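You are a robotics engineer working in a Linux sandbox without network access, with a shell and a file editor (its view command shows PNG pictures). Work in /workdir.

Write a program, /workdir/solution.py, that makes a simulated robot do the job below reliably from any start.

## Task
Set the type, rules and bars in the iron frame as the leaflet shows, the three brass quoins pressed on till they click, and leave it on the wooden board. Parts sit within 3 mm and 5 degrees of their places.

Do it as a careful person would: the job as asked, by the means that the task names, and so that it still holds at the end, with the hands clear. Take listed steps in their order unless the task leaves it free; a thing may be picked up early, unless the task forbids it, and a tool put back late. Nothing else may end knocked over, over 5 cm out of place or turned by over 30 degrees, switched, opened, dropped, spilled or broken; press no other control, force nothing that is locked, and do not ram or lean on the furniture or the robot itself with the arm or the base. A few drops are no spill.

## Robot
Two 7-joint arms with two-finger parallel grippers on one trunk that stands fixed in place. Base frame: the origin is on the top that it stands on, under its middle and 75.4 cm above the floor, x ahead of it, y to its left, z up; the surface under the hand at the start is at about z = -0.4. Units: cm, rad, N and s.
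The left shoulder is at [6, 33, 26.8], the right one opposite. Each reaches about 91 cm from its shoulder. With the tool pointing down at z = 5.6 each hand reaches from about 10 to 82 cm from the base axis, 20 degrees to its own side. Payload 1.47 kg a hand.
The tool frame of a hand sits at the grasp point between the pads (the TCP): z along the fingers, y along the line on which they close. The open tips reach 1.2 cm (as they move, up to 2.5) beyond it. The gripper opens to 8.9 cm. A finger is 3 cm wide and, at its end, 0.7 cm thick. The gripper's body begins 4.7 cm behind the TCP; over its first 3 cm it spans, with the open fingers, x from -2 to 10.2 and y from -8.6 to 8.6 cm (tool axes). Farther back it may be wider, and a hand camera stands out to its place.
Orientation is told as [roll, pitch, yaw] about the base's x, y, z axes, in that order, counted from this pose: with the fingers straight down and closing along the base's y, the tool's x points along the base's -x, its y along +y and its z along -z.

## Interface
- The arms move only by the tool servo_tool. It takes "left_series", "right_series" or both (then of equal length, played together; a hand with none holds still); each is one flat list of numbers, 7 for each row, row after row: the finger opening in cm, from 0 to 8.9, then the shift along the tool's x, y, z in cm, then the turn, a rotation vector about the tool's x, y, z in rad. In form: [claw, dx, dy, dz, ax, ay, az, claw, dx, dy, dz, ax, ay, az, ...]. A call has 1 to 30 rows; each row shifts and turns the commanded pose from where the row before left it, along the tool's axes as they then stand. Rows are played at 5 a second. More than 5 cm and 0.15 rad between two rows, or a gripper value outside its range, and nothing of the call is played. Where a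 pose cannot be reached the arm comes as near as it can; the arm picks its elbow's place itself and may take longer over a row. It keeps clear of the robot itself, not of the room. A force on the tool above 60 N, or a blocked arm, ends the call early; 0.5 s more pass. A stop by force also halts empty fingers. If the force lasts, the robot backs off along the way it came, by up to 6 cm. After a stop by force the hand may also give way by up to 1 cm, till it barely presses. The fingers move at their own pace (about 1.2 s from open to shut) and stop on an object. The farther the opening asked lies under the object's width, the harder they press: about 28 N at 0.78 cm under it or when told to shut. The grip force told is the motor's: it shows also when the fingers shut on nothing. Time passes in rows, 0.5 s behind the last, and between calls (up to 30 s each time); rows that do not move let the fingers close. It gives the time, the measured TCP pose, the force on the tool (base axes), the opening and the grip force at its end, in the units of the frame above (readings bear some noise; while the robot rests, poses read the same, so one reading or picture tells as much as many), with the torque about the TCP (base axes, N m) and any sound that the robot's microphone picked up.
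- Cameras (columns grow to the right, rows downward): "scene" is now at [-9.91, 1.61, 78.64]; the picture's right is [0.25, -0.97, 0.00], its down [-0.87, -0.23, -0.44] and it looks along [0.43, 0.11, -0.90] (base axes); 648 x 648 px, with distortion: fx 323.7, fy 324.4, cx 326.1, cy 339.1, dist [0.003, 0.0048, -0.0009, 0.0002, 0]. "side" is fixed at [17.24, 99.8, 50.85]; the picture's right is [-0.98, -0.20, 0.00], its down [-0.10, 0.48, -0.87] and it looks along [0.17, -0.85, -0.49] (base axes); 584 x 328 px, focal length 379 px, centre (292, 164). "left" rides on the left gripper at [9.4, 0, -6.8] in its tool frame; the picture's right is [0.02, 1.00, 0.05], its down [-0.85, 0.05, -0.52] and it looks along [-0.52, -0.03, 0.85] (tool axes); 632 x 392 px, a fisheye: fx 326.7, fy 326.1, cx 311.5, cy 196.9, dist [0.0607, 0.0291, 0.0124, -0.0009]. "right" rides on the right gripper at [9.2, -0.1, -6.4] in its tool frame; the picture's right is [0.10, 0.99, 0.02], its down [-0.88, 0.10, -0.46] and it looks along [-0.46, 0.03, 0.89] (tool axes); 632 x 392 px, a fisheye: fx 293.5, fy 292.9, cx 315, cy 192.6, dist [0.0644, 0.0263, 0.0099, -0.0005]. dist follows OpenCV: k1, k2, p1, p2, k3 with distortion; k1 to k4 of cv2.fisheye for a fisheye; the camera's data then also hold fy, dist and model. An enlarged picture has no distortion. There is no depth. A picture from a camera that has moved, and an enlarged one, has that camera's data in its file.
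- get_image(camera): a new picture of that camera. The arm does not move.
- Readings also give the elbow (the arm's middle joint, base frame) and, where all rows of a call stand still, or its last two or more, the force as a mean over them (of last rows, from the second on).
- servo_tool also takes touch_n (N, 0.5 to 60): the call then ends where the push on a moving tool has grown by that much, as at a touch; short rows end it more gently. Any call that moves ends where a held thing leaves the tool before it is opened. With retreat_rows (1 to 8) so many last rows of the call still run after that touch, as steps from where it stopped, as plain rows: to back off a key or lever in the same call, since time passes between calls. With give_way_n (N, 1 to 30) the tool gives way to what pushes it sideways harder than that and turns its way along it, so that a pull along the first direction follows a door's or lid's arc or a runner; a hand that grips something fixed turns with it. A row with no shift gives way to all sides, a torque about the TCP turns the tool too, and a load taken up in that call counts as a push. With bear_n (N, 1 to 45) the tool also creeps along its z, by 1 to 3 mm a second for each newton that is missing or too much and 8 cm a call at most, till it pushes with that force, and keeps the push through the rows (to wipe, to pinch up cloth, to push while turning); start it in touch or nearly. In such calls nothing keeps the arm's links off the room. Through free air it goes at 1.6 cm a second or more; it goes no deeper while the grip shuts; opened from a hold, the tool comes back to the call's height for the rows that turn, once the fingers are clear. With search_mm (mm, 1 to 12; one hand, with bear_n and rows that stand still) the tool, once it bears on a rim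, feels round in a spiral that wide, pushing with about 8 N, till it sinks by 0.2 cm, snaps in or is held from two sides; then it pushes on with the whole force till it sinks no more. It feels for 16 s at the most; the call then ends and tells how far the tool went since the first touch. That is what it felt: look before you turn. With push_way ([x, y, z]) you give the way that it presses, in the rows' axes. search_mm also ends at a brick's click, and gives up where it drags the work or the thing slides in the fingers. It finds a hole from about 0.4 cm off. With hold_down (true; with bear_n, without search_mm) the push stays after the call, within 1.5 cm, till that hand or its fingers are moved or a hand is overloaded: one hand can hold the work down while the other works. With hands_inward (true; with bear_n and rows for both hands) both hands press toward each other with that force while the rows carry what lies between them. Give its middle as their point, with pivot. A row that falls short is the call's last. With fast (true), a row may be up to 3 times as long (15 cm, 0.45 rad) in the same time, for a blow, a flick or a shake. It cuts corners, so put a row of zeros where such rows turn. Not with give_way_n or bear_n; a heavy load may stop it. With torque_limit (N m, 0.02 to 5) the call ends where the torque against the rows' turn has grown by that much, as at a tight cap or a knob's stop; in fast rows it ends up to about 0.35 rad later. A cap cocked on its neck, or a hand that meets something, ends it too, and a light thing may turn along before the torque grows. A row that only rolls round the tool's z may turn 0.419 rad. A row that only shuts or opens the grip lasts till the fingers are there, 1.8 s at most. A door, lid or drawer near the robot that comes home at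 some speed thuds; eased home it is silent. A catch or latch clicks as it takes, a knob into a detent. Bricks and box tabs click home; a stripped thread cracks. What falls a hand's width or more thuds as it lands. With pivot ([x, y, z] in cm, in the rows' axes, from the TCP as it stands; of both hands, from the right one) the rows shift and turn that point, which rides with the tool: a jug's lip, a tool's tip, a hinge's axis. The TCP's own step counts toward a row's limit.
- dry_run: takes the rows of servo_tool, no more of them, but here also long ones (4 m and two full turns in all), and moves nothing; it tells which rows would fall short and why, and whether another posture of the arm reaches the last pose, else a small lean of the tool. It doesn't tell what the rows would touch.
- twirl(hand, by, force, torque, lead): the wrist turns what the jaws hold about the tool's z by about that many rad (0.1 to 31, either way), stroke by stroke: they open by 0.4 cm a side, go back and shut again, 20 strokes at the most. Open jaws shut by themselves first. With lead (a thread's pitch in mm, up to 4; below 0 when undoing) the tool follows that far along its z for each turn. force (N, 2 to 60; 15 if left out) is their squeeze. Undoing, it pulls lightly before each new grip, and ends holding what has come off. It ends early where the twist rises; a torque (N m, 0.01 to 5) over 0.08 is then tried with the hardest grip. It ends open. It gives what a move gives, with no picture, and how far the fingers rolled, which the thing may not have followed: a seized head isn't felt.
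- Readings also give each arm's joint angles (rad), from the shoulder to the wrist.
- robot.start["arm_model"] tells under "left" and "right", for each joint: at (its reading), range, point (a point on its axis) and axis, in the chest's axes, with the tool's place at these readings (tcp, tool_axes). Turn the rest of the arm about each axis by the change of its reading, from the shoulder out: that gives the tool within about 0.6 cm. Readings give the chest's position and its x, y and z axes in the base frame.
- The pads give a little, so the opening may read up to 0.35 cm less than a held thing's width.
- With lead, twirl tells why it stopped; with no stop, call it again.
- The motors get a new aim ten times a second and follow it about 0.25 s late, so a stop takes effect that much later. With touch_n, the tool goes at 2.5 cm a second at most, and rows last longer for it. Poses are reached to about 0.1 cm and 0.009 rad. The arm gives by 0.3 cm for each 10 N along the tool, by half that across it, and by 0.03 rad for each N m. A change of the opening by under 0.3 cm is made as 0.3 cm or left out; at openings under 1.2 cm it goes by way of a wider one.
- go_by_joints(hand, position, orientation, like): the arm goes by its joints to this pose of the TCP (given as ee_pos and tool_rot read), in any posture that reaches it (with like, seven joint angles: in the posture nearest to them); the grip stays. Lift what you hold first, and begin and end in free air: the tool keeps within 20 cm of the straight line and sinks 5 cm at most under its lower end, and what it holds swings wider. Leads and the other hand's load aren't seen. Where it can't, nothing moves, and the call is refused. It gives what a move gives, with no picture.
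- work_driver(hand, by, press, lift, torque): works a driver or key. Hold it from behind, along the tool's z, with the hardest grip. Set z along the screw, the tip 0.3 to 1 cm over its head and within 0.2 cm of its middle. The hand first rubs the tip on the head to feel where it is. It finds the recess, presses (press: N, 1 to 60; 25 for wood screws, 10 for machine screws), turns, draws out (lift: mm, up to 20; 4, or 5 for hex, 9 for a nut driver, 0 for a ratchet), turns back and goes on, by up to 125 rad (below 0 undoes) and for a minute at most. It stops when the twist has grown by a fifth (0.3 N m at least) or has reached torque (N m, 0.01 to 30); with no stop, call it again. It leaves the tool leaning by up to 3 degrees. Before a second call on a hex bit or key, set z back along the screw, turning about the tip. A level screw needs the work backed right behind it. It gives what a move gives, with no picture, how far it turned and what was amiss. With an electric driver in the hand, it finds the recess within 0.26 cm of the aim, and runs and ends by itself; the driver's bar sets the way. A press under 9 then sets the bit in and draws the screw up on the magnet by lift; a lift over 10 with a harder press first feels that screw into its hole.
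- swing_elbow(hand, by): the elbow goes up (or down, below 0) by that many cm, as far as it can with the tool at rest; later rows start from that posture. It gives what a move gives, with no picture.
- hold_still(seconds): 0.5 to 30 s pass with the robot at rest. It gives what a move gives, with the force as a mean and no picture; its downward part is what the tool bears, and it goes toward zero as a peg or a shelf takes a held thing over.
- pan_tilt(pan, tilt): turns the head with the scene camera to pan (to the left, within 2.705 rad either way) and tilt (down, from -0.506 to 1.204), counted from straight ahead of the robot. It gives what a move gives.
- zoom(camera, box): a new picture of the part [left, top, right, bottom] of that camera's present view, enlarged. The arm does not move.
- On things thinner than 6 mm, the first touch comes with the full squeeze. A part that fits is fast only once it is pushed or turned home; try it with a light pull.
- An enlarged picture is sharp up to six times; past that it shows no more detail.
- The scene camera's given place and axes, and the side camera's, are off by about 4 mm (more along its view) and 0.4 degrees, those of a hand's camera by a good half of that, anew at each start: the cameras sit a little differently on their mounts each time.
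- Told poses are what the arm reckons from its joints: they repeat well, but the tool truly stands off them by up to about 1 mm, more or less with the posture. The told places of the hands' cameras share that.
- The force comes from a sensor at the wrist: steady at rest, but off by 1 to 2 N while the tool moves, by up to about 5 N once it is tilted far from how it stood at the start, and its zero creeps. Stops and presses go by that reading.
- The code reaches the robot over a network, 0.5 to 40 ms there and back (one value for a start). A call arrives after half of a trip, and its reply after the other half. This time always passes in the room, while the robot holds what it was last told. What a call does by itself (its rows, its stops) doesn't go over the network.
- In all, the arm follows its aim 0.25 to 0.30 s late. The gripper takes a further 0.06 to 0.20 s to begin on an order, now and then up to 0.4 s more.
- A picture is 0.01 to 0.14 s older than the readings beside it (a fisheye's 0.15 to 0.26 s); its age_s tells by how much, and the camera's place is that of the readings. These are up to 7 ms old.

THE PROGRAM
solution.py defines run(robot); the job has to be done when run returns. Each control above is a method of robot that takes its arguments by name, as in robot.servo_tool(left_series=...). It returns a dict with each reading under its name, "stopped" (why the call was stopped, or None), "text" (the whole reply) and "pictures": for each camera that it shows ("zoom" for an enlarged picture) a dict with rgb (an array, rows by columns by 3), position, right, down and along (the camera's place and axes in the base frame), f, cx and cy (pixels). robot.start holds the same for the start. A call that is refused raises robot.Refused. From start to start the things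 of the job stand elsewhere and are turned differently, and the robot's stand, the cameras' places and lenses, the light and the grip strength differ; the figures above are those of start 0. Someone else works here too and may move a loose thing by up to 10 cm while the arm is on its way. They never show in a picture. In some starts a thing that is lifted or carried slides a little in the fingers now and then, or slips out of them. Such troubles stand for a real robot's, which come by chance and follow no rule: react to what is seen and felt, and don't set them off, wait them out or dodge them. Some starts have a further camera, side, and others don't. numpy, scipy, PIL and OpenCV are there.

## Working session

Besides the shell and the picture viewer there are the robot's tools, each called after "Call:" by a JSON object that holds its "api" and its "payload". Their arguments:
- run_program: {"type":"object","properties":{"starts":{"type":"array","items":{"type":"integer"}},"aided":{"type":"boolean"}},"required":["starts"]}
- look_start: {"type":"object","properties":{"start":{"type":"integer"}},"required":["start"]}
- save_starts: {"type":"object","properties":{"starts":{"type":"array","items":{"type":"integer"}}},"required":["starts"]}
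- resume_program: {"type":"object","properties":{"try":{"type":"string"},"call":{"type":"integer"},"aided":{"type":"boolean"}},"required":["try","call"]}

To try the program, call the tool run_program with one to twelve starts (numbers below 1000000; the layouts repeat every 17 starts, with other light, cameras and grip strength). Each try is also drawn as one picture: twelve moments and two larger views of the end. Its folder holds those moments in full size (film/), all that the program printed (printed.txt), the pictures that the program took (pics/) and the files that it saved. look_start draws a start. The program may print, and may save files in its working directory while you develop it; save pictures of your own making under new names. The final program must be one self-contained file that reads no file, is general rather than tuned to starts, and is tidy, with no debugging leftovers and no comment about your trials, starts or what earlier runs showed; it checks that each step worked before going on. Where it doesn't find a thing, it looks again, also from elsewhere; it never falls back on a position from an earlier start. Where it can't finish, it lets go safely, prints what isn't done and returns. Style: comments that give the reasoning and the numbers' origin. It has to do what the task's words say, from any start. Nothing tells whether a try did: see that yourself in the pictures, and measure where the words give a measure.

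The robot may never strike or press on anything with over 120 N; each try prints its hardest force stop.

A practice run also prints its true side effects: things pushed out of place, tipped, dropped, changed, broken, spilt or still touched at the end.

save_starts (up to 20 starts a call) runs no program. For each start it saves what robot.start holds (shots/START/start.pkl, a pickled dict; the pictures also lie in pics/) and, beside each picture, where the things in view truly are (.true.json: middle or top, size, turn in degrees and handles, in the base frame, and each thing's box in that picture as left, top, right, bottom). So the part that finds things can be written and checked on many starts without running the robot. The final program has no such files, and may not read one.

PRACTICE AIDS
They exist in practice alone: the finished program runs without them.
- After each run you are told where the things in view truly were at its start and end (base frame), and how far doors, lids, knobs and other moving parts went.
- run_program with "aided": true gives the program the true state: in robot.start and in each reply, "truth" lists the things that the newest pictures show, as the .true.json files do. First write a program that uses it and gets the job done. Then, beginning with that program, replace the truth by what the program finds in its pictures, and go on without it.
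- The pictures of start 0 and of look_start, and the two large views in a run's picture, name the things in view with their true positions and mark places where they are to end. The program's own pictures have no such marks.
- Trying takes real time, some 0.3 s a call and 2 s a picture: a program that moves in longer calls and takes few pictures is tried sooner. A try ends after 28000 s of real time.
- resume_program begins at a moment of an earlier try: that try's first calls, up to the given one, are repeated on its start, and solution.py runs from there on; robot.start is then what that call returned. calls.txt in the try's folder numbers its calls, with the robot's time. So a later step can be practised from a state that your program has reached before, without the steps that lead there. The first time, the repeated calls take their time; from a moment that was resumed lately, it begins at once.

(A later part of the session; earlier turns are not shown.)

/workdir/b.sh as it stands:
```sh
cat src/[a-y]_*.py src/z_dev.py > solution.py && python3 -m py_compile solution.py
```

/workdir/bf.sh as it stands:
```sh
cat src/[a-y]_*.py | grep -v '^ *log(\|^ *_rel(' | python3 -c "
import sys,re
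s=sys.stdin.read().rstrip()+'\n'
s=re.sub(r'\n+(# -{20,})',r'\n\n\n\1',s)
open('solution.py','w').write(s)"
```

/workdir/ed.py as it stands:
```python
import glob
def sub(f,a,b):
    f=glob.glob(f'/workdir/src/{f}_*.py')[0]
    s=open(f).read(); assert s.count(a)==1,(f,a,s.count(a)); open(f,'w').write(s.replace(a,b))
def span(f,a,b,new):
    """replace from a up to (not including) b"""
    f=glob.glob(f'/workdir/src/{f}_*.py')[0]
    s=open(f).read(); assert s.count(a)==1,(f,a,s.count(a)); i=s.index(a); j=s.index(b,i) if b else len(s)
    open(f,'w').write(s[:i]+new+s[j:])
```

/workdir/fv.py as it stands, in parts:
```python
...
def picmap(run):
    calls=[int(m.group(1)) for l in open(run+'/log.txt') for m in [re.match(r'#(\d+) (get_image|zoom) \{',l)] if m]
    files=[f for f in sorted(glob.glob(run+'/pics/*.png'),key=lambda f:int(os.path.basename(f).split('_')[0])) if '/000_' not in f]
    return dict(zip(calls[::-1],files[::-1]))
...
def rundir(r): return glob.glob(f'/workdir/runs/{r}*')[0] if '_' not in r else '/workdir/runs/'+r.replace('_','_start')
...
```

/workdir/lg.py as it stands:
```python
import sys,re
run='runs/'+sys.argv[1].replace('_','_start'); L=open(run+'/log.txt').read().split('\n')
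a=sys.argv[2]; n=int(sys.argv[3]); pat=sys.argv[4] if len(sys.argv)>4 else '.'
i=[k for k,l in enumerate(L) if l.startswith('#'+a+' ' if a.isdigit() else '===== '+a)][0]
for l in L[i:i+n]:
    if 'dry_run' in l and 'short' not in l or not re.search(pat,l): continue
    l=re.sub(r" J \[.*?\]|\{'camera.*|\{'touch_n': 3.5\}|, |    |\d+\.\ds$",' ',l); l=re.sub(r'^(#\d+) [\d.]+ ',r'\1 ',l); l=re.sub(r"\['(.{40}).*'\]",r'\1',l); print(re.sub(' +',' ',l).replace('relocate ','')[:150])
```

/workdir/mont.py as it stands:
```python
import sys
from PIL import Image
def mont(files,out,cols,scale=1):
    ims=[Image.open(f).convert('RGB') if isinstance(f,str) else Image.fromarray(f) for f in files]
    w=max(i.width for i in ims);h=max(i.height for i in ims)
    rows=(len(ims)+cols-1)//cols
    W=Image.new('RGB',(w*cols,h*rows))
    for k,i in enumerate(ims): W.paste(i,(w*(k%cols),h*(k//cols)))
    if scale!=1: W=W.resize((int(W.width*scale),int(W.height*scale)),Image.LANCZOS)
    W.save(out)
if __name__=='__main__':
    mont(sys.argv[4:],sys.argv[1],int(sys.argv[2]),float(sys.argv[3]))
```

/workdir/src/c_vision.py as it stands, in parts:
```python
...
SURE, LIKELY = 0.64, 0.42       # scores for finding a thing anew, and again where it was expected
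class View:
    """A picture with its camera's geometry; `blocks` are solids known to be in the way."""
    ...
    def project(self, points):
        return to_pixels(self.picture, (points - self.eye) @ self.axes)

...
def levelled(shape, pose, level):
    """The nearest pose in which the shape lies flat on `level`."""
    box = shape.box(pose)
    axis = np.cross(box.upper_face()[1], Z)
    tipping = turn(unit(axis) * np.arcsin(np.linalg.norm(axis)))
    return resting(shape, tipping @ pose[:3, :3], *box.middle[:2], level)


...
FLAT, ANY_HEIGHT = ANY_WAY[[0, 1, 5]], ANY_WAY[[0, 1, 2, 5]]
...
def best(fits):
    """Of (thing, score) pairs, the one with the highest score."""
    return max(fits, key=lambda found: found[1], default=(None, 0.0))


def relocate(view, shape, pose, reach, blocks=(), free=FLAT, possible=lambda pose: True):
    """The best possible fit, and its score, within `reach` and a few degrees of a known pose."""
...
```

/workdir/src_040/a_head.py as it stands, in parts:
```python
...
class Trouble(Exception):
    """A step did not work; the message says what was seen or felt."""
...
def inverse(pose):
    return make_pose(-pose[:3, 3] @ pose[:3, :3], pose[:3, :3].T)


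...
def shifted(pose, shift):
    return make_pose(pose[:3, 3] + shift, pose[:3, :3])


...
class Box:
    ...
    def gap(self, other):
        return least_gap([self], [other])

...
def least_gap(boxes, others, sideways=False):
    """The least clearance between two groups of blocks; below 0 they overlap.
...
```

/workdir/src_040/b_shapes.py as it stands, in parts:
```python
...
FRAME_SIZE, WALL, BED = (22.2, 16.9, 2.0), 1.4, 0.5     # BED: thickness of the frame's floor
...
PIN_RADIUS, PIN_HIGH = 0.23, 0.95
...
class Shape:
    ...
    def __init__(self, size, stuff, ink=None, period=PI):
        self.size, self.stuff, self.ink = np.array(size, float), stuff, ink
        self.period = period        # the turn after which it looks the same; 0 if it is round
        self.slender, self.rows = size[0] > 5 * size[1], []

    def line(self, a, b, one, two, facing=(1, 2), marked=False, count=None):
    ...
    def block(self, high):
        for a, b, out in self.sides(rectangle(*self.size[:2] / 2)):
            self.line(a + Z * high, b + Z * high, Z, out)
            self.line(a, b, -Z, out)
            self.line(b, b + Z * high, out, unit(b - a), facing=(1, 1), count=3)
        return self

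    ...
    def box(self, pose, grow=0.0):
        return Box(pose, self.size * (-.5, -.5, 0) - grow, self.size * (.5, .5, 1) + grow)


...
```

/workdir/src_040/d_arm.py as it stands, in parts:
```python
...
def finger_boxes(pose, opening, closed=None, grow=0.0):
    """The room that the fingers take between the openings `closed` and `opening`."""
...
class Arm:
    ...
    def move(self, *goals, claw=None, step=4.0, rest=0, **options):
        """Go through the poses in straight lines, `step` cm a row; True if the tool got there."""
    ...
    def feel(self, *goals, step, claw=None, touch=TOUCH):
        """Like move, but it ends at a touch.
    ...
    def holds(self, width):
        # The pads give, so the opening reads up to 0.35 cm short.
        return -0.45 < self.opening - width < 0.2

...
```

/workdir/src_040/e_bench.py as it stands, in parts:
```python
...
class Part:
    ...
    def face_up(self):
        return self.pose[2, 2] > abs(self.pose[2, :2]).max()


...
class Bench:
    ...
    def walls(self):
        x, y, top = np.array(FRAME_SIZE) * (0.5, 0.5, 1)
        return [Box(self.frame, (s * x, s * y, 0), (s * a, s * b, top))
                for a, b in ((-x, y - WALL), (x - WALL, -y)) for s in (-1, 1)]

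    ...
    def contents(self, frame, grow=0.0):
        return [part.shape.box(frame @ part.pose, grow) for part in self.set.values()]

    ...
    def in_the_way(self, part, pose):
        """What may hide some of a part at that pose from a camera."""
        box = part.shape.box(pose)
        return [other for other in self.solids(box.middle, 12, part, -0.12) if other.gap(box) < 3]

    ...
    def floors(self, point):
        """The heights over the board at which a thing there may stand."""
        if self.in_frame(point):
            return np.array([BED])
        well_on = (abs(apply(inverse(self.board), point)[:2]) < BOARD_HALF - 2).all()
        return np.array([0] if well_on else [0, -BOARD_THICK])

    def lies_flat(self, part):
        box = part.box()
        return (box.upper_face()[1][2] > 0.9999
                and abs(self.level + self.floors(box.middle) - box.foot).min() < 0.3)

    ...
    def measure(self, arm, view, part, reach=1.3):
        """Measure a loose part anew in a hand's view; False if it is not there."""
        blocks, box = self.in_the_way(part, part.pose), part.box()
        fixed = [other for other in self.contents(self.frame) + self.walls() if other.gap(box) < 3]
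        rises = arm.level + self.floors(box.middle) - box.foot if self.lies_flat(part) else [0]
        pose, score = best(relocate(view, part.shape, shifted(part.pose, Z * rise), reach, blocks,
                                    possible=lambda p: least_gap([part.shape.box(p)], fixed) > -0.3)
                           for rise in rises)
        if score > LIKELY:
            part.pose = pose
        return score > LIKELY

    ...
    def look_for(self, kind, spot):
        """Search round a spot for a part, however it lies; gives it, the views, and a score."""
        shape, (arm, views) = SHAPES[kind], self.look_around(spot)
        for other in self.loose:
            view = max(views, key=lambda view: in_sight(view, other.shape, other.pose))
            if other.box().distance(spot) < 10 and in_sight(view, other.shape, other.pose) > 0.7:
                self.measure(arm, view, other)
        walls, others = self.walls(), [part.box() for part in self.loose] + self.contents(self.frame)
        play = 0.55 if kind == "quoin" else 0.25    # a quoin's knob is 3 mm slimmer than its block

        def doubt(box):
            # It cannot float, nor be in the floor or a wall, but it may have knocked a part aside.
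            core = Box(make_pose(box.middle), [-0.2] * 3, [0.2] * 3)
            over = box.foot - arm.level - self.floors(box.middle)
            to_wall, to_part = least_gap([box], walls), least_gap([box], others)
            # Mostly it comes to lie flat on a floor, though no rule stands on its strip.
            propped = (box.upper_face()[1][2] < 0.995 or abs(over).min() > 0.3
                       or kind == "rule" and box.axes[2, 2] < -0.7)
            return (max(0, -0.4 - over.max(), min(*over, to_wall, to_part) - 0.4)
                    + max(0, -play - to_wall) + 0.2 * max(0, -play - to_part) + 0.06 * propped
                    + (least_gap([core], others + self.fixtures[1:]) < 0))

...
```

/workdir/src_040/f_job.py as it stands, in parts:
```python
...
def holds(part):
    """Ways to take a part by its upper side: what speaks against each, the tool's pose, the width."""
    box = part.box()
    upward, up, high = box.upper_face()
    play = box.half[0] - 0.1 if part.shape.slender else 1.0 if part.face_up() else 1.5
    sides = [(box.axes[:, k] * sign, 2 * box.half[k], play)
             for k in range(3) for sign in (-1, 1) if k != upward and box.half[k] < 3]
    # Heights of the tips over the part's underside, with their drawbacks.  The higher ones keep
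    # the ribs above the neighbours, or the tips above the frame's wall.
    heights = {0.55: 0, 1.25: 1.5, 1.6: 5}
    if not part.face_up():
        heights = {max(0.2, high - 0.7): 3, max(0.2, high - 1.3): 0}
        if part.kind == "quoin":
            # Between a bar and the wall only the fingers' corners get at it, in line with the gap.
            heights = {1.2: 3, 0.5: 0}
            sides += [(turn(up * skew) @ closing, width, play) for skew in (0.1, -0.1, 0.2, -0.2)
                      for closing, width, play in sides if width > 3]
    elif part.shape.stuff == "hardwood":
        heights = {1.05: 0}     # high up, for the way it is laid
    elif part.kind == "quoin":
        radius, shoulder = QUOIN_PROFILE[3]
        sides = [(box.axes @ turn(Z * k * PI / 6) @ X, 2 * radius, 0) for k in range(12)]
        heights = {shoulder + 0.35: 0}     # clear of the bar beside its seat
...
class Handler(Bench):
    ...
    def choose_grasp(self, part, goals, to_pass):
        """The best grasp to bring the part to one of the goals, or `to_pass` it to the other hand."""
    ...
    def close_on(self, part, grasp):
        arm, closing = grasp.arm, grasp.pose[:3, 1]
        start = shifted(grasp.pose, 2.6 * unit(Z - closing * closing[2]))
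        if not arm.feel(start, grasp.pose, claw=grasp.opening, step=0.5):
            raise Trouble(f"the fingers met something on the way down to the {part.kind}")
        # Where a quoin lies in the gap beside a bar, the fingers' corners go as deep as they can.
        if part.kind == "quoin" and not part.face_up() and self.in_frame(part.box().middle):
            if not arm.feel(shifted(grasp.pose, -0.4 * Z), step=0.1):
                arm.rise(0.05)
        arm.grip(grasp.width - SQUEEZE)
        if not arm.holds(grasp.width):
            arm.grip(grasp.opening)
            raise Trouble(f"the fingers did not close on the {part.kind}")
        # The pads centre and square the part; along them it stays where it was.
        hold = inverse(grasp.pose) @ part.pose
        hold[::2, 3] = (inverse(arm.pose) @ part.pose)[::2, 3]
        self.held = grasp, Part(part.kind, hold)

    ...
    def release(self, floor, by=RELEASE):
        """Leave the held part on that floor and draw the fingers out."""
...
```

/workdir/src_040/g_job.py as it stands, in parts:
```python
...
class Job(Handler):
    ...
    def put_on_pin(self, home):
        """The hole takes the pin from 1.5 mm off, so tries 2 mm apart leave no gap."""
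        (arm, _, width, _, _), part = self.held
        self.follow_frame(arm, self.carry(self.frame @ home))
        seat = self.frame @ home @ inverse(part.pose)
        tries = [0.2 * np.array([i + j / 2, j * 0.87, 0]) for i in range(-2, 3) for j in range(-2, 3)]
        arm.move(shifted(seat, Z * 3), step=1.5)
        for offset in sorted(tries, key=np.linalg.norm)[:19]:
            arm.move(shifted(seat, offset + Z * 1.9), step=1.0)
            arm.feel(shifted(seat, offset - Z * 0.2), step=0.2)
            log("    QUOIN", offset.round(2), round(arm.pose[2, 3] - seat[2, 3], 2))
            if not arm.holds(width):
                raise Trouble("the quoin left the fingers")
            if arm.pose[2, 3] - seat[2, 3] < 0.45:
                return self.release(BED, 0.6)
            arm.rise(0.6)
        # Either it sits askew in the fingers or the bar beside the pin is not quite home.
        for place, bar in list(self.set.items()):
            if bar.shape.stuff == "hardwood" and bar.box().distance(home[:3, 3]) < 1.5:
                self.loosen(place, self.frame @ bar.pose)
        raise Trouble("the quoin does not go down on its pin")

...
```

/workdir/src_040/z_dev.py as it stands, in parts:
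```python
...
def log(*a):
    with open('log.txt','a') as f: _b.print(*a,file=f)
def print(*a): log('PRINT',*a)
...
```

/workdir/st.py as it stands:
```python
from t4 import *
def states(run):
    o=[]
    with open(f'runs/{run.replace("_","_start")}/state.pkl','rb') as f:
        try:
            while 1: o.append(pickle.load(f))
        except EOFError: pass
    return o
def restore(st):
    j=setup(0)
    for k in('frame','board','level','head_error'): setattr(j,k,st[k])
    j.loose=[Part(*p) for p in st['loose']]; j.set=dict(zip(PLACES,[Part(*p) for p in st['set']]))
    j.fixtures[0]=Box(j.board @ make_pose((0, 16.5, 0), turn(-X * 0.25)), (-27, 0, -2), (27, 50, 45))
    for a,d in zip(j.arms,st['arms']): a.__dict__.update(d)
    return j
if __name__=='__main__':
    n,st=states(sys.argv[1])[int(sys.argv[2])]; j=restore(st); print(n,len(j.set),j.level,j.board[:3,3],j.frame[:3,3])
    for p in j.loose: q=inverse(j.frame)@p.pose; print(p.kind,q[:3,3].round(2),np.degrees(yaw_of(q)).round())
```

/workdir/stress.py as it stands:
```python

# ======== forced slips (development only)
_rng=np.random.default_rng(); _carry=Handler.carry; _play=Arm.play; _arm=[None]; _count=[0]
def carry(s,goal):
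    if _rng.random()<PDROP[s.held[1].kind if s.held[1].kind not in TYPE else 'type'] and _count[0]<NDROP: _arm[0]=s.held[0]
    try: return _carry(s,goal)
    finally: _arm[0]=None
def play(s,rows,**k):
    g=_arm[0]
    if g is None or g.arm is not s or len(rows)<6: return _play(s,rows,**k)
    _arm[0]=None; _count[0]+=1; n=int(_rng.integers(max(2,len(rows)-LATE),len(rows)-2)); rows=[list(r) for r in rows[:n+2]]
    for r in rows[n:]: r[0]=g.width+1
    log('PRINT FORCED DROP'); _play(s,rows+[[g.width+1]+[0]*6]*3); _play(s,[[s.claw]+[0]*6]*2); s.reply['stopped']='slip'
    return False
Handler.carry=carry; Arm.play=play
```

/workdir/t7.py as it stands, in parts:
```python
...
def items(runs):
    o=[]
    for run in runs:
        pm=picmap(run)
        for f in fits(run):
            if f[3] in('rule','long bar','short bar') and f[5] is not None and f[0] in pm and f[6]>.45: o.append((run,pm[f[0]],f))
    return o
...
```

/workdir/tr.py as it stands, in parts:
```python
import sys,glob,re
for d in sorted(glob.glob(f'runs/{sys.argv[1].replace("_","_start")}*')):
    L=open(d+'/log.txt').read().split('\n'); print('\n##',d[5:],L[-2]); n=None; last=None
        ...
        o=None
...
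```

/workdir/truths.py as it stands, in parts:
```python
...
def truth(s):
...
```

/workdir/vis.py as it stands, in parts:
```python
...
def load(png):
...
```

View /workdir/v/a.png

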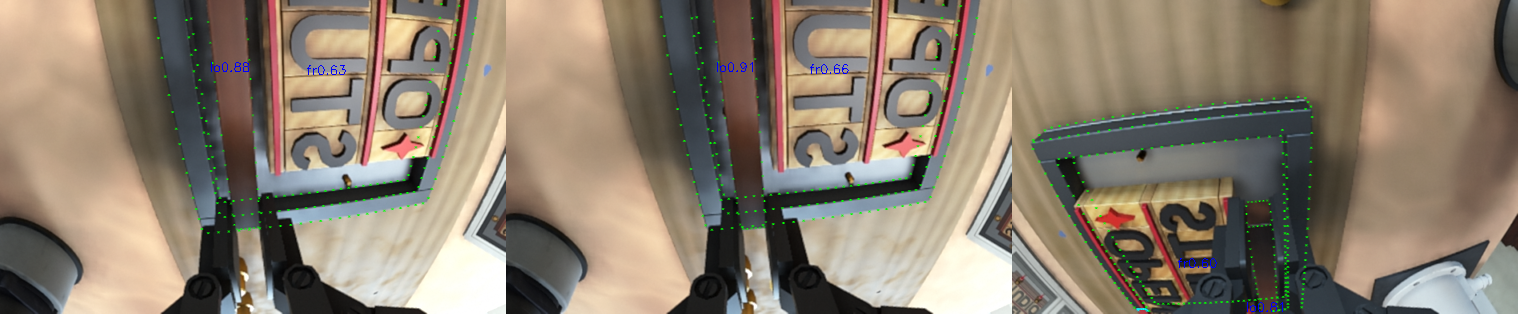

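```bash
cd /workdir && cat > e1.py <<'EOF'
from ed import *
sub('f','play = box.half[0] - 0.1 if part.shape.slender','play = box.half[0] + 0.15 if part.shape.slender')
sub('e','''        play = 0.55 if kind == "quoin" else 0.25    # a quoin's knob is 3 mm slimmer than its block
''','')
sub('e','''            return (max(0, -0.4 - over.max(), min(*over, to_wall, to_part) - 0.4)
                    + max(0, -play - to_wall) + 0.2 * max(0, -play - to_part) + 0.06 * propped
''','''            return (max(0, -0.4 - over.max(), min(*over, to_wall, to_part) - 0.4) + 0.06 * propped
                    + max(0, -shape.overlap - to_wall) + 0.2 * max(0, -shape.overlap - to_part)
''')
span('e','''        blocks, box = self.in_the_way(part, part.pose), part.box()
        fixed =''','''        if score > LIKELY:
            part.pose = pose''','''        shape, box, blocks = part.shape, part.box(), self.in_the_way(part, part.pose)
        fixed = [other for other in self.contents(self.frame) + self.walls() if other.gap(box) < 3]

        def possible(pose):
            return least_gap([shape.box(pose)], fixed) > min(-shape.overlap, least_gap([box], fixed) - 0.1)

        rises = arm.level + self.floors(box.middle) - box.foot if self.lies_flat(part) else [0]
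        pose, score = best(relocate(view, shape, shifted(part.pose, Z * rise), reach, blocks, FLAT, possible)
                           for rise in rises)
''')
sub('b','''        self.slender, self.rows = size[0] > 5 * size[1], []
''','''        # How far its block may seem to reach into others; a round thing does not fill its block.
        self.overlap = 0.28 if period else 0.65
        self.slender, self.rows = size[0] > 5 * size[1], []
''')
span('g','''        arm.move(shifted(seat, Z * 3), step=1.5)
        for offset in''','''        # Either it sits askew''','''        arm.move(shifted(seat, Z * 3), step=1.5)
        heights = []
        for offset in sorted(tries, key=np.linalg.norm)[:19]:
            arm.move(shifted(seat, offset + Z * 1.9), step=1.0)
            arm.feel(shifted(seat, offset - Z * 0.2), step=0.2)
            log("    QUOIN", offset.round(2), round(arm.pose[2, 3] - seat[2, 3], 2))
            if not arm.holds(width):
                raise Trouble("the quoin left the fingers")
            heights.append(arm.pose[2, 3] - seat[2, 3])
            if heights[-1] < 0.45:      # its widest part has passed the rim
                return self.release(BED, 0.6)
            arm.rise(0.6)
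            if len(heights) >= 7 and min(heights) < PIN_HIGH - 0.1:
                break       # the pin has been in the hole, so the outer tries are of no use
''')
EOF
python3 e1.py; python3 lg.py 040_272 746 190 "look_for|get_image|bear|touch|>>|PRINT|^    relocate quoin" | cut -c1-120 | head -44; OMP_NUM_THREADS=1 python3 st.py 040_272 -3
```

```text
PRINT the quoin did not come along
#756 get_image 
#768 get_image 
#770 get_image 
#772 get_image 
 look_for quoin (24.47 17.10 1.98 y-111.5 t82) 0.69 
 >> check_set []
 >> move_aside ['quoin']
 >> move_aside ['quoin']
 >> make_room ['quoin']
 >> drag_clear ['quoin']
#775 L [24.98 18.23 5.57] [0 0 -98] F [0.1 0.0 -0.3] w 0.0 21.3 ["stopped in row 17 (left hand): the force on the tool c
#776 L [25.1 18.14 5.53] [0 0 -98] F [0.7 -0.4 4.3] w 0.0 22.2 {'bear_n': 4} 
#777 L [24.53 15.26 5.36] [0 0 -98] F [0.0 -0.1 0.1] w 0.0 21.1 {'bear_n': 4} 
#780 get_image 
#782 get_image 
#784 get_image 
 look_for quoin (24.57 16.08 2.10 y-29.4 t90) 0.69 
 >> check_set []
 >> move_aside ['quoin']
 >> move_aside ['quoin']
 >> make_room ['quoin']
 >> drag_clear ['quoin']
#787 L [25.04 17.26 5.44] [0 0 38] F [0.0 0.1 0.1] w 0.0 21.0 ["stopped in row 16 (left hand): the force on the tool cha
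#788 L [25.01 17.28 5.44] [0 0 38] F [-1.5 1.5 6.1] w 0.0 20.6 {'bear_n': 4} 
#789 L [24.58 14.3 5.28] [0 0 38] F [0.2 1.2 3.2] w 0.0 20.4 {'bear_n': 4} 
#792 get_image 
#794 get_image 
#796 get_image 
 look_for quoin (24.42 16.01 2.10 y-115.2 t90) 0.69 
 >> check_set []
 >> move_aside ['quoin']
 >> move_aside ['quoin']
#799 get_image 
 quoin (24.42 16.01 2.10 y-115.2 t90) 0.00 d0.00 
PRINT the quoin is not where it was
#812 get_image 
#824 get_image 
#826 get_image 
#828 get_image 
 look_for quoin (24.23 16.14 2.10 y67.9 t90) 0.69 
 >> check_set []
 >> move_aside ['quoin']
 >> move_aside ['quoin']
1010 17 0.5709141531696544 [32.3013056  12.86714465  0.57091415] [30.25953262 12.67747261  0.57091415]
quoin [29.97 -9.48  0.  ] 98.0
quoin [23.21 -6.76  0.  ] 98.0
quoin [-2.66 -6.16  1.53] 179.0
```

```bash
cd /workdir && cat > q6.py <<'EOF'
from fv import *
pm=picmap(rundir(sys.argv[1])); ims=[]
for c in eval(sys.argv[2]):
    v=View(load(pm[c])); r=int(sys.argv[4]); x,y=v.project(np.array(eval(sys.argv[3]),float)).astype(int); im=cv2.copyMakeBorder(v.picture['rgb'],*[r]*4,cv2.BORDER_CONSTANT)
    x=np.clip(x,0,im.shape[1]-2*r); y=np.clip(y,0,im.shape[0]-2*r)
    ims.append(cv2.resize(im[y:y+2*r,x:x+2*r],(240,240),interpolation=cv2.INTER_CUBIC))
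mont(ims,'v/a.png',6)
EOF
python3 q6.py 040_272 768,770,772,780,782,784 24.9,17.5,2 60
```

```text
(no output)
```

View /workdir/v/a.png

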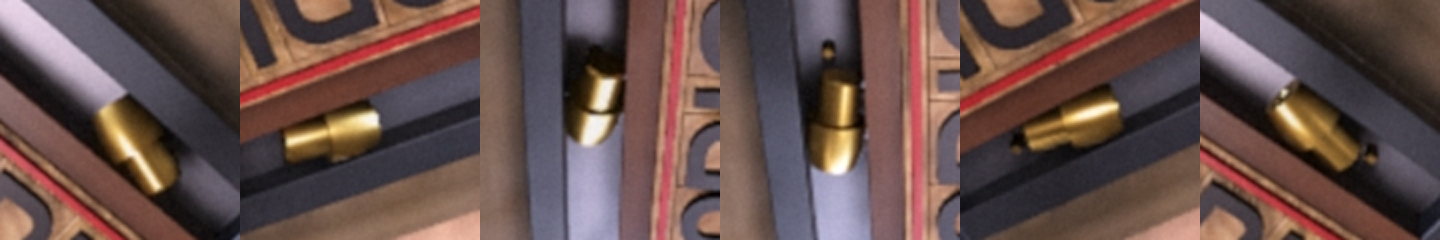

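```bash
cd /workdir && cat > e1.py <<'EOF'
from ed import *
sub('f','heights = {1.2: 3, 0.5: 0}','heights = {1.45: 6, 1.2: 3, 0.5: 0}')
sub('f','shifted(grasp.pose, -0.4 * Z), step=0.1','shifted(grasp.pose, -0.5 * Z), step=0.1')
EOF
python3 e1.py; cat > q7.py <<'EOF'
from st import *
for r in sys.argv[1:]:
  for n,st in states(r):
    j=restore(st)
    for p in j.loose:
        if p.kind=='quoin' and not p.face_up():
            t=time.time(); o=[]
            for ps in (True,False):
                try:
                    g=j.choose_grasp(p,[levelled(p.shape,p.pose,p.box().foot)],ps)
                    o.append('%s %s w%.1f tilt%.0f low%.2f'%(ps,g.arm.name,g.width,np.degrees(np.arccos(-g.pose[2,2])),min(b.foot for b in finger_boxes(g.pose,g.width))-j.level-BED)); break
                except Hemmed: o.append('hemmed')
            print(r,n,(inverse(j.frame)@p.pose)[:3,3].round(1),o,'%.0fs'%(time.time()-t),flush=True)
    if n>900: break
EOF
OMP_NUM_THREADS=1 python3 q7.py 040_272 040_274 040_275
```

```text
040_272 772 [-3.6 -6.3  1.4] ['hemmed', 'False left w3.1 tilt28 low1.28'] 1s
040_272 784 [-2.6 -6.1  1.5] ['hemmed', 'False left w3.1 tilt29 low1.48'] 1s
040_272 796 [-2.5 -6.2  1.5] ['hemmed', 'False left w3.1 tilt29 low1.23'] 1s
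040_272 828 [-2.6 -6.4  1.5] ['hemmed', 'False left w3.1 tilt29 low1.23'] 1s
040_272 861 [-2.6 -6.1  1.5] ['hemmed', 'False left w3.1 tilt29 low1.23'] 1s
040_272 903 [-2.6 -6.2  1.5] ['hemmed', 'False left w3.1 tilt29 low1.23'] 1s
040_274 669 [-2.1 -5.2  1.9] ['True right w2.0 tilt26 low1.44'] 1s
040_274 705 [-2.1 -5.2  2. ] ['True right w2.0 tilt26 low1.49'] 1s
040_274 748 [-2.1 -5.2  1.9] ['True right w2.0 tilt25 low1.46'] 1s
040_274 782 [-2.1 -5.2  2. ] ['True right w2.0 tilt25 low1.51'] 1s
040_274 819 [-2.1 -5.2  2. ] ['True right w2.0 tilt25 low1.49'] 1s
040_274 856 [-2.1 -5.2  2. ] ['True right w2.0 tilt26 low1.49'] 1s
040_274 892 [-2.1 -5.2  1.9] ['True right w2.0 tilt25 low1.44'] 1s
040_274 935 [-2.1 -5.2  2. ] ['True right w2.0 tilt26 low1.49'] 1s
040_275 691 [-0.9 -5.2  1.9] ['True left w2.0 tilt24 low2.39'] 2s
040_275 732 [-1.  -5.1  1.9] ['True left w2.0 tilt63 low1.61'] 1s
040_275 766 [-1.  -5.1  1.9] ['True left w2.0 tilt63 low1.67'] 1s
040_275 803 [-1.  -5.2  2. ] ['True left w2.0 tilt26 low2.40'] 2s
040_275 837 [-1.  -5.1  1.9] ['True left w2.0 tilt63 low1.67'] 1s
040_275 879 [-0.9 -5.1  1.9] ['True left w2.0 tilt28 low2.22'] 2s
040_275 924 [-0.9 -5.1  1.9] ['True left w2.0 tilt63 low1.65'] 1s
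```

```bash
cd /workdir && cat br.py; for s in 272 274 275 276; do grep -B12 -m1 "===== quoin 0" runs/040_start$s/log.txt | grep -o "^#[0-9]*" | tail -1; done
```

```text
"""br.py RUN CALL 'code': build a resume test; state is the last one saved before CALL"""
import sys,pickle,os
from st import states
n,st=[s for s in states(sys.argv[1]) if s[0]<=int(sys.argv[2])][-1]
S=pickle.load(open('shots/0/start.pkl','rb'))
os.system('sh b.sh')
open('solution.py','a').write(f'''
_ST=_p.loads({pickle.dumps(st)!r}); _AM=_p.loads({pickle.dumps(S['arm_model'])!r})
def _ready(j):
    for k in('frame','board','level','head_error'): setattr(j,k,_ST[k])
    j.loose=[Part(*p) for p in _ST['loose']]; j.set=dict(zip(PLACES,[Part(*p) for p in _ST['set']]))
    j.fixtures=[Box(j.board @ make_pose((0, 16.5, 0), turn(-X * 0.25)), (-27, 0, -2), (27, 50, 45)),Box(np.eye(4), (-9, -3, 7), (7, 3, 30)), Box(np.eye(4), (-7, -5.5, -2), (5.5, 5.5, 9))]
    for a,d in zip(j.arms,_ST['arms']): a.camera_error,a.level,a.wrist_sense,a.fixtures,a.claw=d['camera_error'],d['level'],d['wrist_sense'],j.fixtures,a.opening
    {sys.argv[3] if len(sys.argv)>3 else ''}
Job.get_ready=_ready
_run2=run
def run(robot):
    robot.start['arm_model']=_AM; robot.start['pictures']={{h:robot.get_image(camera=h)['pictures'][h] for h in SHOULDERS}}
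    _run2(robot)
''')
print(n)
#733
#630
#649
#583
```

```bash
cd /workdir && cat > brs.sh <<'EOF'
python3 br.py $1 $2 && (echo "PDROP=$3; NDROP=$4; LATE=${5:-99}"; cat stress.py) >> solution.py && python3 -m py_compile solution.py
EOF
sh brs.sh 040_276 583 "{'type':0,'rule':0,'long bar':0,'short bar':0,'quoin':.6}" 3 7; sed -n 584,585p runs/040_start276/calls.txt | cut -c1-100
```

```text
583
584 887.5 s dry_run
585 887.6 s dry_run
```

Call:
{"api": "resume_program", "payload": {"try": "040_start276", "call": 583}}

```text
start 276: the program ran to its end; ended at 1622 s after 415 calls; force stops 0; side effects: none; picture: runs/041_start276/film.png
truly, at the start (base frame, cm): iron frame middle [27.6, -9.5, 1.7], turned -88.0 degrees; wooden board top [29.6, -9.4, -0.2], turned -88.0 degrees; wooden rule middle [41.6, -31.4, 1.8], turned 96.0 degrees; star ornament middle [42.1, 10.7, 1.8], turned 111.0 degrees; wood letter n middle [17.7, 25.0, 1.8], turned -122.0 degrees; wood letter e middle [25.9, 20.1, 1.8], turned 106.0 degrees; wood letter p middle [26.3, 27.2, 1.8], turned 47.0 degrees; wood letter o middle [42.2, -2.9, 1.8], turned 5.0 degrees; star ornament middle [21.8, 13.6, 1.8], turned 97.0 degrees; wooden rule middle [36.2, -31.6, 1.8], turned 92.0 degrees; wood letter o middle [35.8, 26.4, 1.8], turned -88.0 degrees; wood letter i middle [20.6, 6.7, 1.8], turned -88.0 degrees; wood letter d middle [28.5, 7.0, 1.8], turned -88.0 degrees; wood letter u middle [42.7, -11.0, 1.8], turned -37.0 degrees; wood letter t middle [36.0, 15.6, 1.8], turned 106.0 degrees; wood letter s middle [19.0, 19.9, 1.8], turned 79.0 degrees
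truly, at the end (base frame, cm): iron frame middle [27.6, -9.5, 1.7], turned -88.0 degrees; wooden board top [29.6, -9.4, -0.2], turned -88.0 degrees; wooden rule middle [24.2, -7.9, 2.3], turned 92.0 degrees; star ornament middle [32.0, -14.6, 2.3], turned 92.0 degrees; wood letter n middle [31.6, -3.4, 2.3], turned -88.0 degrees; wood letter e middle [31.7, -6.3, 2.3], turned -88.0 degrees; wood letter p middle [31.8, -8.9, 2.3], turned -88.0 degrees; wood letter o middle [31.9, -12.0, 2.3], turned -88.0 degrees; star ornament middle [31.5, -0.7, 2.3], turned 92.0 degrees; wooden rule middle [29.2, -7.7, 2.3], turned 92.0 degrees; wood letter o middle [26.5, -1.4, 2.3], turned -88.0 degrees; wood letter i middle [26.6, -3.7, 2.3], turned -88.0 degrees; wood letter d middle [26.7, -5.9, 2.3], turned -88.0 degrees; wood letter u middle [26.8, -9.0, 2.3], turned -88.0 degrees; wood letter t middle [26.9, -11.9, 2.3], turned -88.0 degrees; wood letter s middle [27.0, -14.5, 2.3], turned 92.0 degrees
set 20
```

```bash
cd /workdir; cat > tq.sh <<'EOF'
python3 tr.py $1 | sed 's/FINAL \([0-9]*\) \[\[.*\]\]/FINAL \1/; s/move_aside \[quoin\]/ma/g; s/quoin did not come along@[0-9]*; //g' | cut -c1-1100; grep -h QUOIN runs/$1*/log.txt | tr '\n' ';' | sed 's/QUOIN//g; s/ 0\. *\]/]/g; s/0\././g; s/  */ /g' | cut -c1-700
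EOF
sh tq.sh 041
```

```text
## 041_start276 real 1267 cpu 237

 [quoin] FORCED DROP@20; t56/0.81; ma; fingers did not close on quoin@68; t57/0.81; ma; hand_over; FORCED DROP@158; t96/0.42; t0/0.94; FORCED DROP@234; t109/0.73; ma; hand_over; SLID quoin 0.23; FINAL 20; The forme is set and all three quoins have@413; 
 [. .] .51; [-.2 . ] .24; [. .] .08; [. .] .13;
```

Call:
{"api": "resume_program", "payload": {"try": "040_start276", "call": 583}}

```text
start 276: the program ran to its end; ended at 1015 s after 134 calls; force stops 0; side effects: none; picture: runs/042_start276/film.png
truly, at the start (base frame, cm): iron frame middle [27.6, -9.5, 1.7], turned -88.0 degrees; wooden board top [29.6, -9.4, -0.2], turned -88.0 degrees; wooden rule middle [41.6, -31.4, 1.8], turned 96.0 degrees; star ornament middle [42.1, 10.7, 1.8], turned 111.0 degrees; wood letter n middle [17.7, 25.0, 1.8], turned -122.0 degrees; wood letter e middle [25.9, 20.1, 1.8], turned 106.0 degrees; wood letter p middle [26.3, 27.2, 1.8], turned 47.0 degrees; wood letter o middle [42.2, -2.9, 1.8], turned 5.0 degrees; star ornament middle [21.8, 13.6, 1.8], turned 97.0 degrees; wooden rule middle [36.2, -31.6, 1.8], turned 92.0 degrees; wood letter o middle [35.8, 26.4, 1.8], turned -88.0 degrees; wood letter i middle [20.6, 6.7, 1.8], turned -88.0 degrees; wood letter d middle [28.5, 7.0, 1.8], turned -88.0 degrees; wood letter u middle [42.7, -11.0, 1.8], turned -37.0 degrees; wood letter t middle [36.0, 15.6, 1.8], turned 106.0 degrees; wood letter s middle [19.0, 19.9, 1.8], turned 79.0 degrees
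truly, at the end (base frame, cm): iron frame middle [27.6, -9.4, 1.7], turned -88.0 degrees; wooden board top [29.6, -9.4, -0.2], turned -88.0 degrees; wooden rule middle [24.2, -7.9, 2.3], turned 92.0 degrees; star ornament middle [32.0, -14.6, 2.3], turned 92.0 degrees; wood letter n middle [31.6, -3.4, 2.3], turned -88.0 degrees; wood letter e middle [31.7, -6.2, 2.3], turned -88.0 degrees; wood letter p middle [31.8, -8.9, 2.3], turned -88.0 degrees; wood letter o middle [31.9, -11.9, 2.3], turned -88.0 degrees; star ornament middle [31.5, -0.7, 2.3], turned 92.0 degrees; wooden rule middle [29.2, -7.7, 2.3], turned 92.0 degrees; wood letter o middle [26.5, -1.4, 2.3], turned -88.0 degrees; wood letter i middle [26.6, -3.7, 2.3], turned -88.0 degrees; wood letter d middle [26.7, -5.9, 2.3], turned -88.0 degrees; wood letter u middle [26.8, -9.0, 2.3], turned -88.0 degrees; wood letter t middle [26.9, -11.9, 2.3], turned -88.0 degrees; wood letter s middle [27.0, -14.5, 2.3], turned 92.0 degrees
set 20
```

```bash
cd /workdir; sh tq.sh 042
```

```text
## 042_start276 real 238 cpu 3

 [quoin] FINAL 20; The forme is set and all three quoins have@132; 
 [. .] .12; [. .] .13; [. .] .13;
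```

```bash
cd /workdir && sh brs.sh 040_276 583 "{'type':0,'rule':0,'long bar':0,'short bar':0,'quoin':.7}" 4 5
```

```text
583
```

Call:
{"api": "resume_program", "payload": {"try": "040_start276", "call": 583}}

```text
start 276: the program ran to its end; ended at 1817 s after 482 calls; force stops 0; side effects: none; picture: runs/043_start276/film.png
truly, at the start (base frame, cm): iron frame middle [27.6, -9.5, 1.7], turned -88.0 degrees; wooden board top [29.6, -9.4, -0.2], turned -88.0 degrees; wooden rule middle [41.6, -31.4, 1.8], turned 96.0 degrees; star ornament middle [42.1, 10.7, 1.8], turned 111.0 degrees; wood letter n middle [17.7, 25.0, 1.8], turned -122.0 degrees; wood letter e middle [25.9, 20.1, 1.8], turned 106.0 degrees; wood letter p middle [26.3, 27.2, 1.8], turned 47.0 degrees; wood letter o middle [42.2, -2.9, 1.8], turned 5.0 degrees; star ornament middle [21.8, 13.6, 1.8], turned 97.0 degrees; wooden rule middle [36.2, -31.6, 1.8], turned 92.0 degrees; wood letter o middle [35.8, 26.4, 1.8], turned -88.0 degrees; wood letter i middle [20.6, 6.7, 1.8], turned -88.0 degrees; wood letter d middle [28.5, 7.0, 1.8], turned -88.0 degrees; wood letter u middle [42.7, -11.0, 1.8], turned -37.0 degrees; wood letter t middle [36.0, 15.6, 1.8], turned 106.0 degrees; wood letter s middle [19.0, 19.9, 1.8], turned 79.0 degrees
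truly, at the end (base frame, cm): iron frame middle [27.6, -9.4, 1.7], turned -88.0 degrees; wooden board top [29.6, -9.4, -0.2], turned -88.0 degrees; wooden rule middle [24.2, -7.9, 2.3], turned 92.0 degrees; star ornament middle [32.0, -14.6, 2.3], turned 92.0 degrees; wood letter n middle [31.6, -3.4, 2.3], turned -88.0 degrees; wood letter e middle [31.7, -6.3, 2.3], turned -88.0 degrees; wood letter p middle [31.8, -8.9, 2.3], turned -88.0 degrees; wood letter o middle [31.9, -11.9, 2.3], turned -88.0 degrees; star ornament middle [31.5, -0.7, 2.3], turned 92.0 degrees; wooden rule middle [29.2, -7.7, 2.3], turned 92.0 degrees; wood letter o middle [26.5, -1.4, 2.3], turned -88.0 degrees; wood letter i middle [26.6, -3.7, 2.3], turned -88.0 degrees; wood letter d middle [26.7, -5.9, 2.3], turned -88.0 degrees; wood letter u middle [26.8, -9.0, 2.3], turned -88.0 degrees; wood letter t middle [26.9, -11.9, 2.3], turned -88.0 degrees; wood letter s middle [27.0, -14.5, 2.3], turned 92.0 degrees
set 20
```

Call:
{"api": "resume_program", "payload": {"try": "040_start276", "call": 583}}

```text
start 276: the program ran to its end; ended at 1453 s after 327 calls; force stops 0; side effects: none; picture: runs/044_start276/film.png
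truly, at the start (base frame, cm): iron frame middle [27.6, -9.5, 1.7], turned -88.0 degrees; wooden board top [29.6, -9.4, -0.2], turned -88.0 degrees; wooden rule middle [41.6, -31.4, 1.8], turned 96.0 degrees; star ornament middle [42.1, 10.7, 1.8], turned 111.0 degrees; wood letter n middle [17.7, 25.0, 1.8], turned -122.0 degrees; wood letter e middle [25.9, 20.1, 1.8], turned 106.0 degrees; wood letter p middle [26.3, 27.2, 1.8], turned 47.0 degrees; wood letter o middle [42.2, -2.9, 1.8], turned 5.0 degrees; star ornament middle [21.8, 13.6, 1.8], turned 97.0 degrees; wooden rule middle [36.2, -31.6, 1.8], turned 92.0 degrees; wood letter o middle [35.8, 26.4, 1.8], turned -88.0 degrees; wood letter i middle [20.6, 6.7, 1.8], turned -88.0 degrees; wood letter d middle [28.5, 7.0, 1.8], turned -88.0 degrees; wood letter u middle [42.7, -11.0, 1.8], turned -37.0 degrees; wood letter t middle [36.0, 15.6, 1.8], turned 106.0 degrees; wood letter s middle [19.0, 19.9, 1.8], turned 79.0 degrees
truly, at the end (base frame, cm): iron frame middle [27.6, -9.5, 1.7], turned -88.0 degrees; wooden board top [29.6, -9.4, -0.2], turned -88.0 degrees; wooden rule middle [24.2, -7.9, 2.3], turned 92.0 degrees; star ornament middle [32.0, -14.6, 2.3], turned 92.0 degrees; wood letter n middle [31.6, -3.4, 2.3], turned -88.0 degrees; wood letter e middle [31.7, -6.3, 2.3], turned -88.0 degrees; wood letter p middle [31.8, -8.9, 2.3], turned -88.0 degrees; wood letter o middle [31.9, -12.0, 2.3], turned -88.0 degrees; star ornament middle [31.5, -0.7, 2.3], turned 92.0 degrees; wooden rule middle [29.2, -7.7, 2.3], turned 92.0 degrees; wood letter o middle [26.5, -1.4, 2.3], turned -88.0 degrees; wood letter i middle [26.6, -3.7, 2.3], turned -88.0 degrees; wood letter d middle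 [26.7, -5.9, 2.3], turned -88.0 degrees; wood letter u middle [26.8, -9.0, 2.3], turned -88.0 degrees; wood letter t middle [26.9, -11.9, 2.3], turned -88.0 degrees; wood letter s middle [27.0, -14.5, 2.3], turned 92.0 degrees
set 20
```

Call:
{"api": "resume_program", "payload": {"try": "040_start276", "call": 583}}

```text
start 276: the program ran to its end; ended at 1627 s after 429 calls; force stops 0; side effects: none; picture: runs/045_start276/film.png
truly, at the start (base frame, cm): iron frame middle [27.6, -9.5, 1.7], turned -88.0 degrees; wooden board top [29.6, -9.4, -0.2], turned -88.0 degrees; wooden rule middle [41.6, -31.4, 1.8], turned 96.0 degrees; star ornament middle [42.1, 10.7, 1.8], turned 111.0 degrees; wood letter n middle [17.7, 25.0, 1.8], turned -122.0 degrees; wood letter e middle [25.9, 20.1, 1.8], turned 106.0 degrees; wood letter p middle [26.3, 27.2, 1.8], turned 47.0 degrees; wood letter o middle [42.2, -2.9, 1.8], turned 5.0 degrees; star ornament middle [21.8, 13.6, 1.8], turned 97.0 degrees; wooden rule middle [36.2, -31.6, 1.8], turned 92.0 degrees; wood letter o middle [35.8, 26.4, 1.8], turned -88.0 degrees; wood letter i middle [20.6, 6.7, 1.8], turned -88.0 degrees; wood letter d middle [28.5, 7.0, 1.8], turned -88.0 degrees; wood letter u middle [42.7, -11.0, 1.8], turned -37.0 degrees; wood letter t middle [36.0, 15.6, 1.8], turned 106.0 degrees; wood letter s middle [19.0, 19.9, 1.8], turned 79.0 degrees
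truly, at the end (base frame, cm): iron frame middle [27.6, -9.4, 1.7], turned -88.0 degrees; wooden board top [29.6, -9.4, -0.2], turned -88.0 degrees; wooden rule middle [24.2, -7.9, 2.3], turned 92.0 degrees; star ornament middle [32.0, -14.6, 2.3], turned 92.0 degrees; wood letter n middle [31.6, -3.3, 2.3], turned -88.0 degrees; wood letter e middle [31.7, -6.2, 2.3], turned -88.0 degrees; wood letter p middle [31.8, -8.9, 2.3], turned -88.0 degrees; wood letter o middle [31.9, -11.9, 2.3], turned -88.0 degrees; star ornament middle [31.5, -0.6, 2.3], turned 92.0 degrees; wooden rule middle [29.2, -7.7, 2.3], turned 92.0 degrees; wood letter o middle [26.5, -1.4, 2.3], turned -88.0 degrees; wood letter i middle [26.6, -3.7, 2.3], turned -88.0 degrees; wood letter d middle [26.7, -5.9, 2.3], turned -88.0 degrees; wood letter u middle [26.8, -9.0, 2.3], turned -88.0 degrees; wood letter t middle [26.9, -11.8, 2.3], turned -88.0 degrees; wood letter s middle [27.0, -14.5, 2.3], turned 92.0 degrees
set 20
```

```bash
cd /workdir; for r in 043 044 045; do sh tq.sh $r; done
```

```text
## 043_start276 real 1612 cpu 312

 [quoin] FORCED DROP@20; t94/0.41; t80/0.34; t90/0.78; FORCED DROP@174; t0/0.92; ma; hand_over; FORCED DROP@252; t90/0.78; ma; looks at quoin do not agree@300; t90/0.77; ma; hand_over; FORCED DROP@353; t90/0.77; ma; hand_over; FINAL 20; The forme is set and all three quoins have@480; 
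 [. .] .14; [. .] .67; [-.2 . ] .76; [.2 . ] .72; [-.1 .17 ] .12;

## 044_start276 real 975 cpu 138

 [quoin] FORCED DROP@59; t70/0.68; ma; hand_over; ma; hand_over; FORCED DROP@160; t8/0.46; t90/0.87; ma; hand_over; FINAL 20; The forme is set and all three quoins have@325; 
 [. .] .63; [-.2 . ] .11; [. .] .05; [. .] .08;

## 045_start276 real 1275 cpu 224

 [quoin] FORCED DROP@20; t67/0.74; ma; hand_over; SLID quoin 1.0; quoin does not go down on its pin@137; 
 [long bar] FORCED DROP@154; t0/0.95; 
 [quoin] FORCED DROP@202; t90/0.79; ma; hand_over; FORCED DROP@282; t2/0.83; FINAL 20; The forme is set and all three quoins have@427; 
 [. .] .62; [-.2 . ] 1.16; [.2 . ] 1.67; [-.1 .17 ] .73; [-.1 -.17 ] .61; [.1 .17] 1.61; [ .1 -.17 ] 1.61; [. .] .19; [. .] .11; [. .] .15;
```

```bash
cd /workdir; sh bf.sh; ls runs/045_start276 runs/045_start276/film | tr '\n' ' '; cat > q8.py <<'EOF'
from truths import truth
import os,collections,numpy as np
D=collections.defaultdict(list)
for s in os.listdir('shots'):
    for t in truth(s):
        if 'centre' in t: D[t['name']].append(sorted(t['size']) if 'size' in t else list(t))
for k,v in D.items(): print(k,len(v),np.min(v,0),np.max(v,0))
EOF
python3 q8.py 2>&1 | tail -15; grep -n '.\{101,\}' src/[a-y]_*.py | sed 's/^src\///; s/_[a-z]*.py//'
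```

```text
runs/045_start276: calls.txt film film.png fits.pkl log.txt pics printed.txt solution.py state.pkl  runs/045_start276/film: 00_886s.png 01_912s.png 02_1033s.png 03_1088s.png 04_1105s.png 05_1143s.png 06_1255s.png 07_1323s.png 08_1393s.png 09_1431s.png 10_1587s.png 11_1627s.png iron frame 37 [ 2.  16.9 22.2] [ 2.  16.9 22.2]
star ornament 74 [2.1 2.3 4.2] [2.1 2.3 4.2]
wood letter d 37 [2.3 3.1 4.2] [2.3 3.1 4.2]
wood letter e 37 [2.3 2.5 4.2] [2.3 2.5 4.2]
wood letter i 37 [1.4 2.3 4.2] [1.4 2.3 4.2]
wood letter n 37 [2.3 3.3 4.2] [2.3 3.3 4.2]
wood letter o 74 [2.3 3.2 4.2] [2.3 3.2 4.2]
wood letter p 37 [2.3 2.8 4.2] [2.3 2.8 4.2]
wood letter s 37 [2.3 2.6 4.2] [2.3 2.6 4.2]
wood letter t 37 [2.3 2.8 4.2] [2.3 2.8 4.2]
wood letter u 37 [2.3 3.  4.2] [2.3 3.  4.2]
wooden rule 74 [ 0.8  2.3 16. ] [ 0.8  2.3 16. ]
a:133:        gaps += 9 * np.greater.outer([box.foot for box in boxes], [box.top + 0.09 for box in others])
c:76:        self.grid = self.middle + np.stack([*np.meshgrid(steps, steps), np.zeros((self.n,) * 2)], -1)
c:133:    """Likely poses, with rough scores, within `reach` of a spot at the height of the shape's foot."""
c:139:        plans[key] = [Plan(view, (spot[0], spot[1], key[0]), reach + key[1] + 0.3) for view in views]
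c:413:                  for pose, score in guesses(views, shape, (*spot[:2], level), reach, {}, lie, most=25)]
d:123:        """Whether the last move ended straight above the goal, to keep clear of the robot's body."""
d:145:        """From a touch, bear down ever harder till it clicks or the force is reached; then ease off.
d:157:            if self.clicks > clicks or (self.force - zero)[2] > most or self.pose[2, 3] < start[2, 3] - 0.7:
d:219:                x = min(x, max(up[0, 3], over[0, 3], self.shoulder[0] + 27))    # no wide swing ahead
d:281:        return finger_boxes(self.pose, self.opening, grow=0.12) + palm_boxes(self.pose, self.opening)
e:117:            corners = head.project(np.array([(x, middle + y, 2) for x in (-3, 53) for y in (-27, 27)]))
e:171:                        # A bar fits on a rule, the short bar on the long: the richer shape goes first.
e:213:            return least_gap([shape.box(pose)], fixed) > min(-shape.overlap, least_gap([box], fixed) - 0.1)
e:216:        pose, score = best(relocate(view, shape, shifted(part.pose, Z * rise), reach, blocks, FLAT, possible)
e:237:                    and in_sight(view, other.shape, other.pose) > (0.3 if other.shape.slender else 0.7)):
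e:245:            arm.travel(make_pose(stand[:3, 3], tool_axes(arm.polar(stand)[0] + winding)), HIGH, WIDE)
e:256:        walls, others = self.walls(), [part.box() for part in self.loose] + self.contents(self.frame)
f:11:    """Ways to take a part by its upper side: what speaks against each, the tool's pose, the width."""
f:37:        pad = box.middle + up * (tips - high / 2 + FINGER_HALF * abs(np.sin(lean)) + PAD * np.cos(lean))
f:82:        """The best grasp to bring the part to one of the goals, or `to_pass` it to the other hand."""
f:165:        A rule or bar runs straight under the camera, which cannot tell its depth: that is left to touch.
f:172:        poses = [refine([view], shape, shifted(was, down * far), free) for far in np.linspace(0, 1.2, 7)]
f:173:        pose, score = best((pose, judge(view, shape, pose) - 0.1 * mismatch(pose, was)[0]) for pose in poses)
f:225:        """Pass the held part to the other hand; the two meet at a right angle, both slanting down."""
f:232:        axes = Rotation.align_vectors([-Z, -giver.side * Y], [unit(Z + theirs), unit(Z - theirs)])[0]
f:240:        meeting = max((make_pose(spot - axes @ part.box().middle, axes) for spot in spots), key=room)
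f:259:        """Move a part to a free place; `turning` it, if it can be, a quarter turn towards face up."""
f:275:        arm, solids = self.nearest_arm(box.middle), self.solids(box.middle, 16, part) + self.fixtures
g:30:            return min(least_gap(boxes, solids, sideways=True), spare) - 0.03 * abs(pose - tool).sum()
g:43:            # Up to the neighbour, but for the fingers: rising, they would roll it over if they touched.
g:62:            room = min(least_gap([box], solids), least_gap(finger_boxes(pose, width + 0.2), solids, True))
g:73:                            (0.27, 0.45), (0.5, 1.6, 1.8, 1.9), (0, 0.04, 0.08), np.arange(0, 0.25, 0.01))),
g:88:        """Of (cost, pose) options the cheapest in reach, and the arm for it: this one, if it can."""
g:109:        aside, lead = np.cross(way, Z), 0.3 + min(FINGER_HALF, long_side[1 - which] / 2) * abs(twist)
g:198:                # The type's shadow on the bar, some 5 mm wide, can pass for its edge: touch goes first.
g:203:            # What has been pushed against its neighbours again and again may use the whole allowance.
g:226:        tries = [0.2 * np.array([i + j / 2, j * 0.87, 0]) for i in range(-2, 3) for j in range(-2, 3)]
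g:286:        """Do the next thing towards filling the place; `anew` takes up even a part that is near it."""
```

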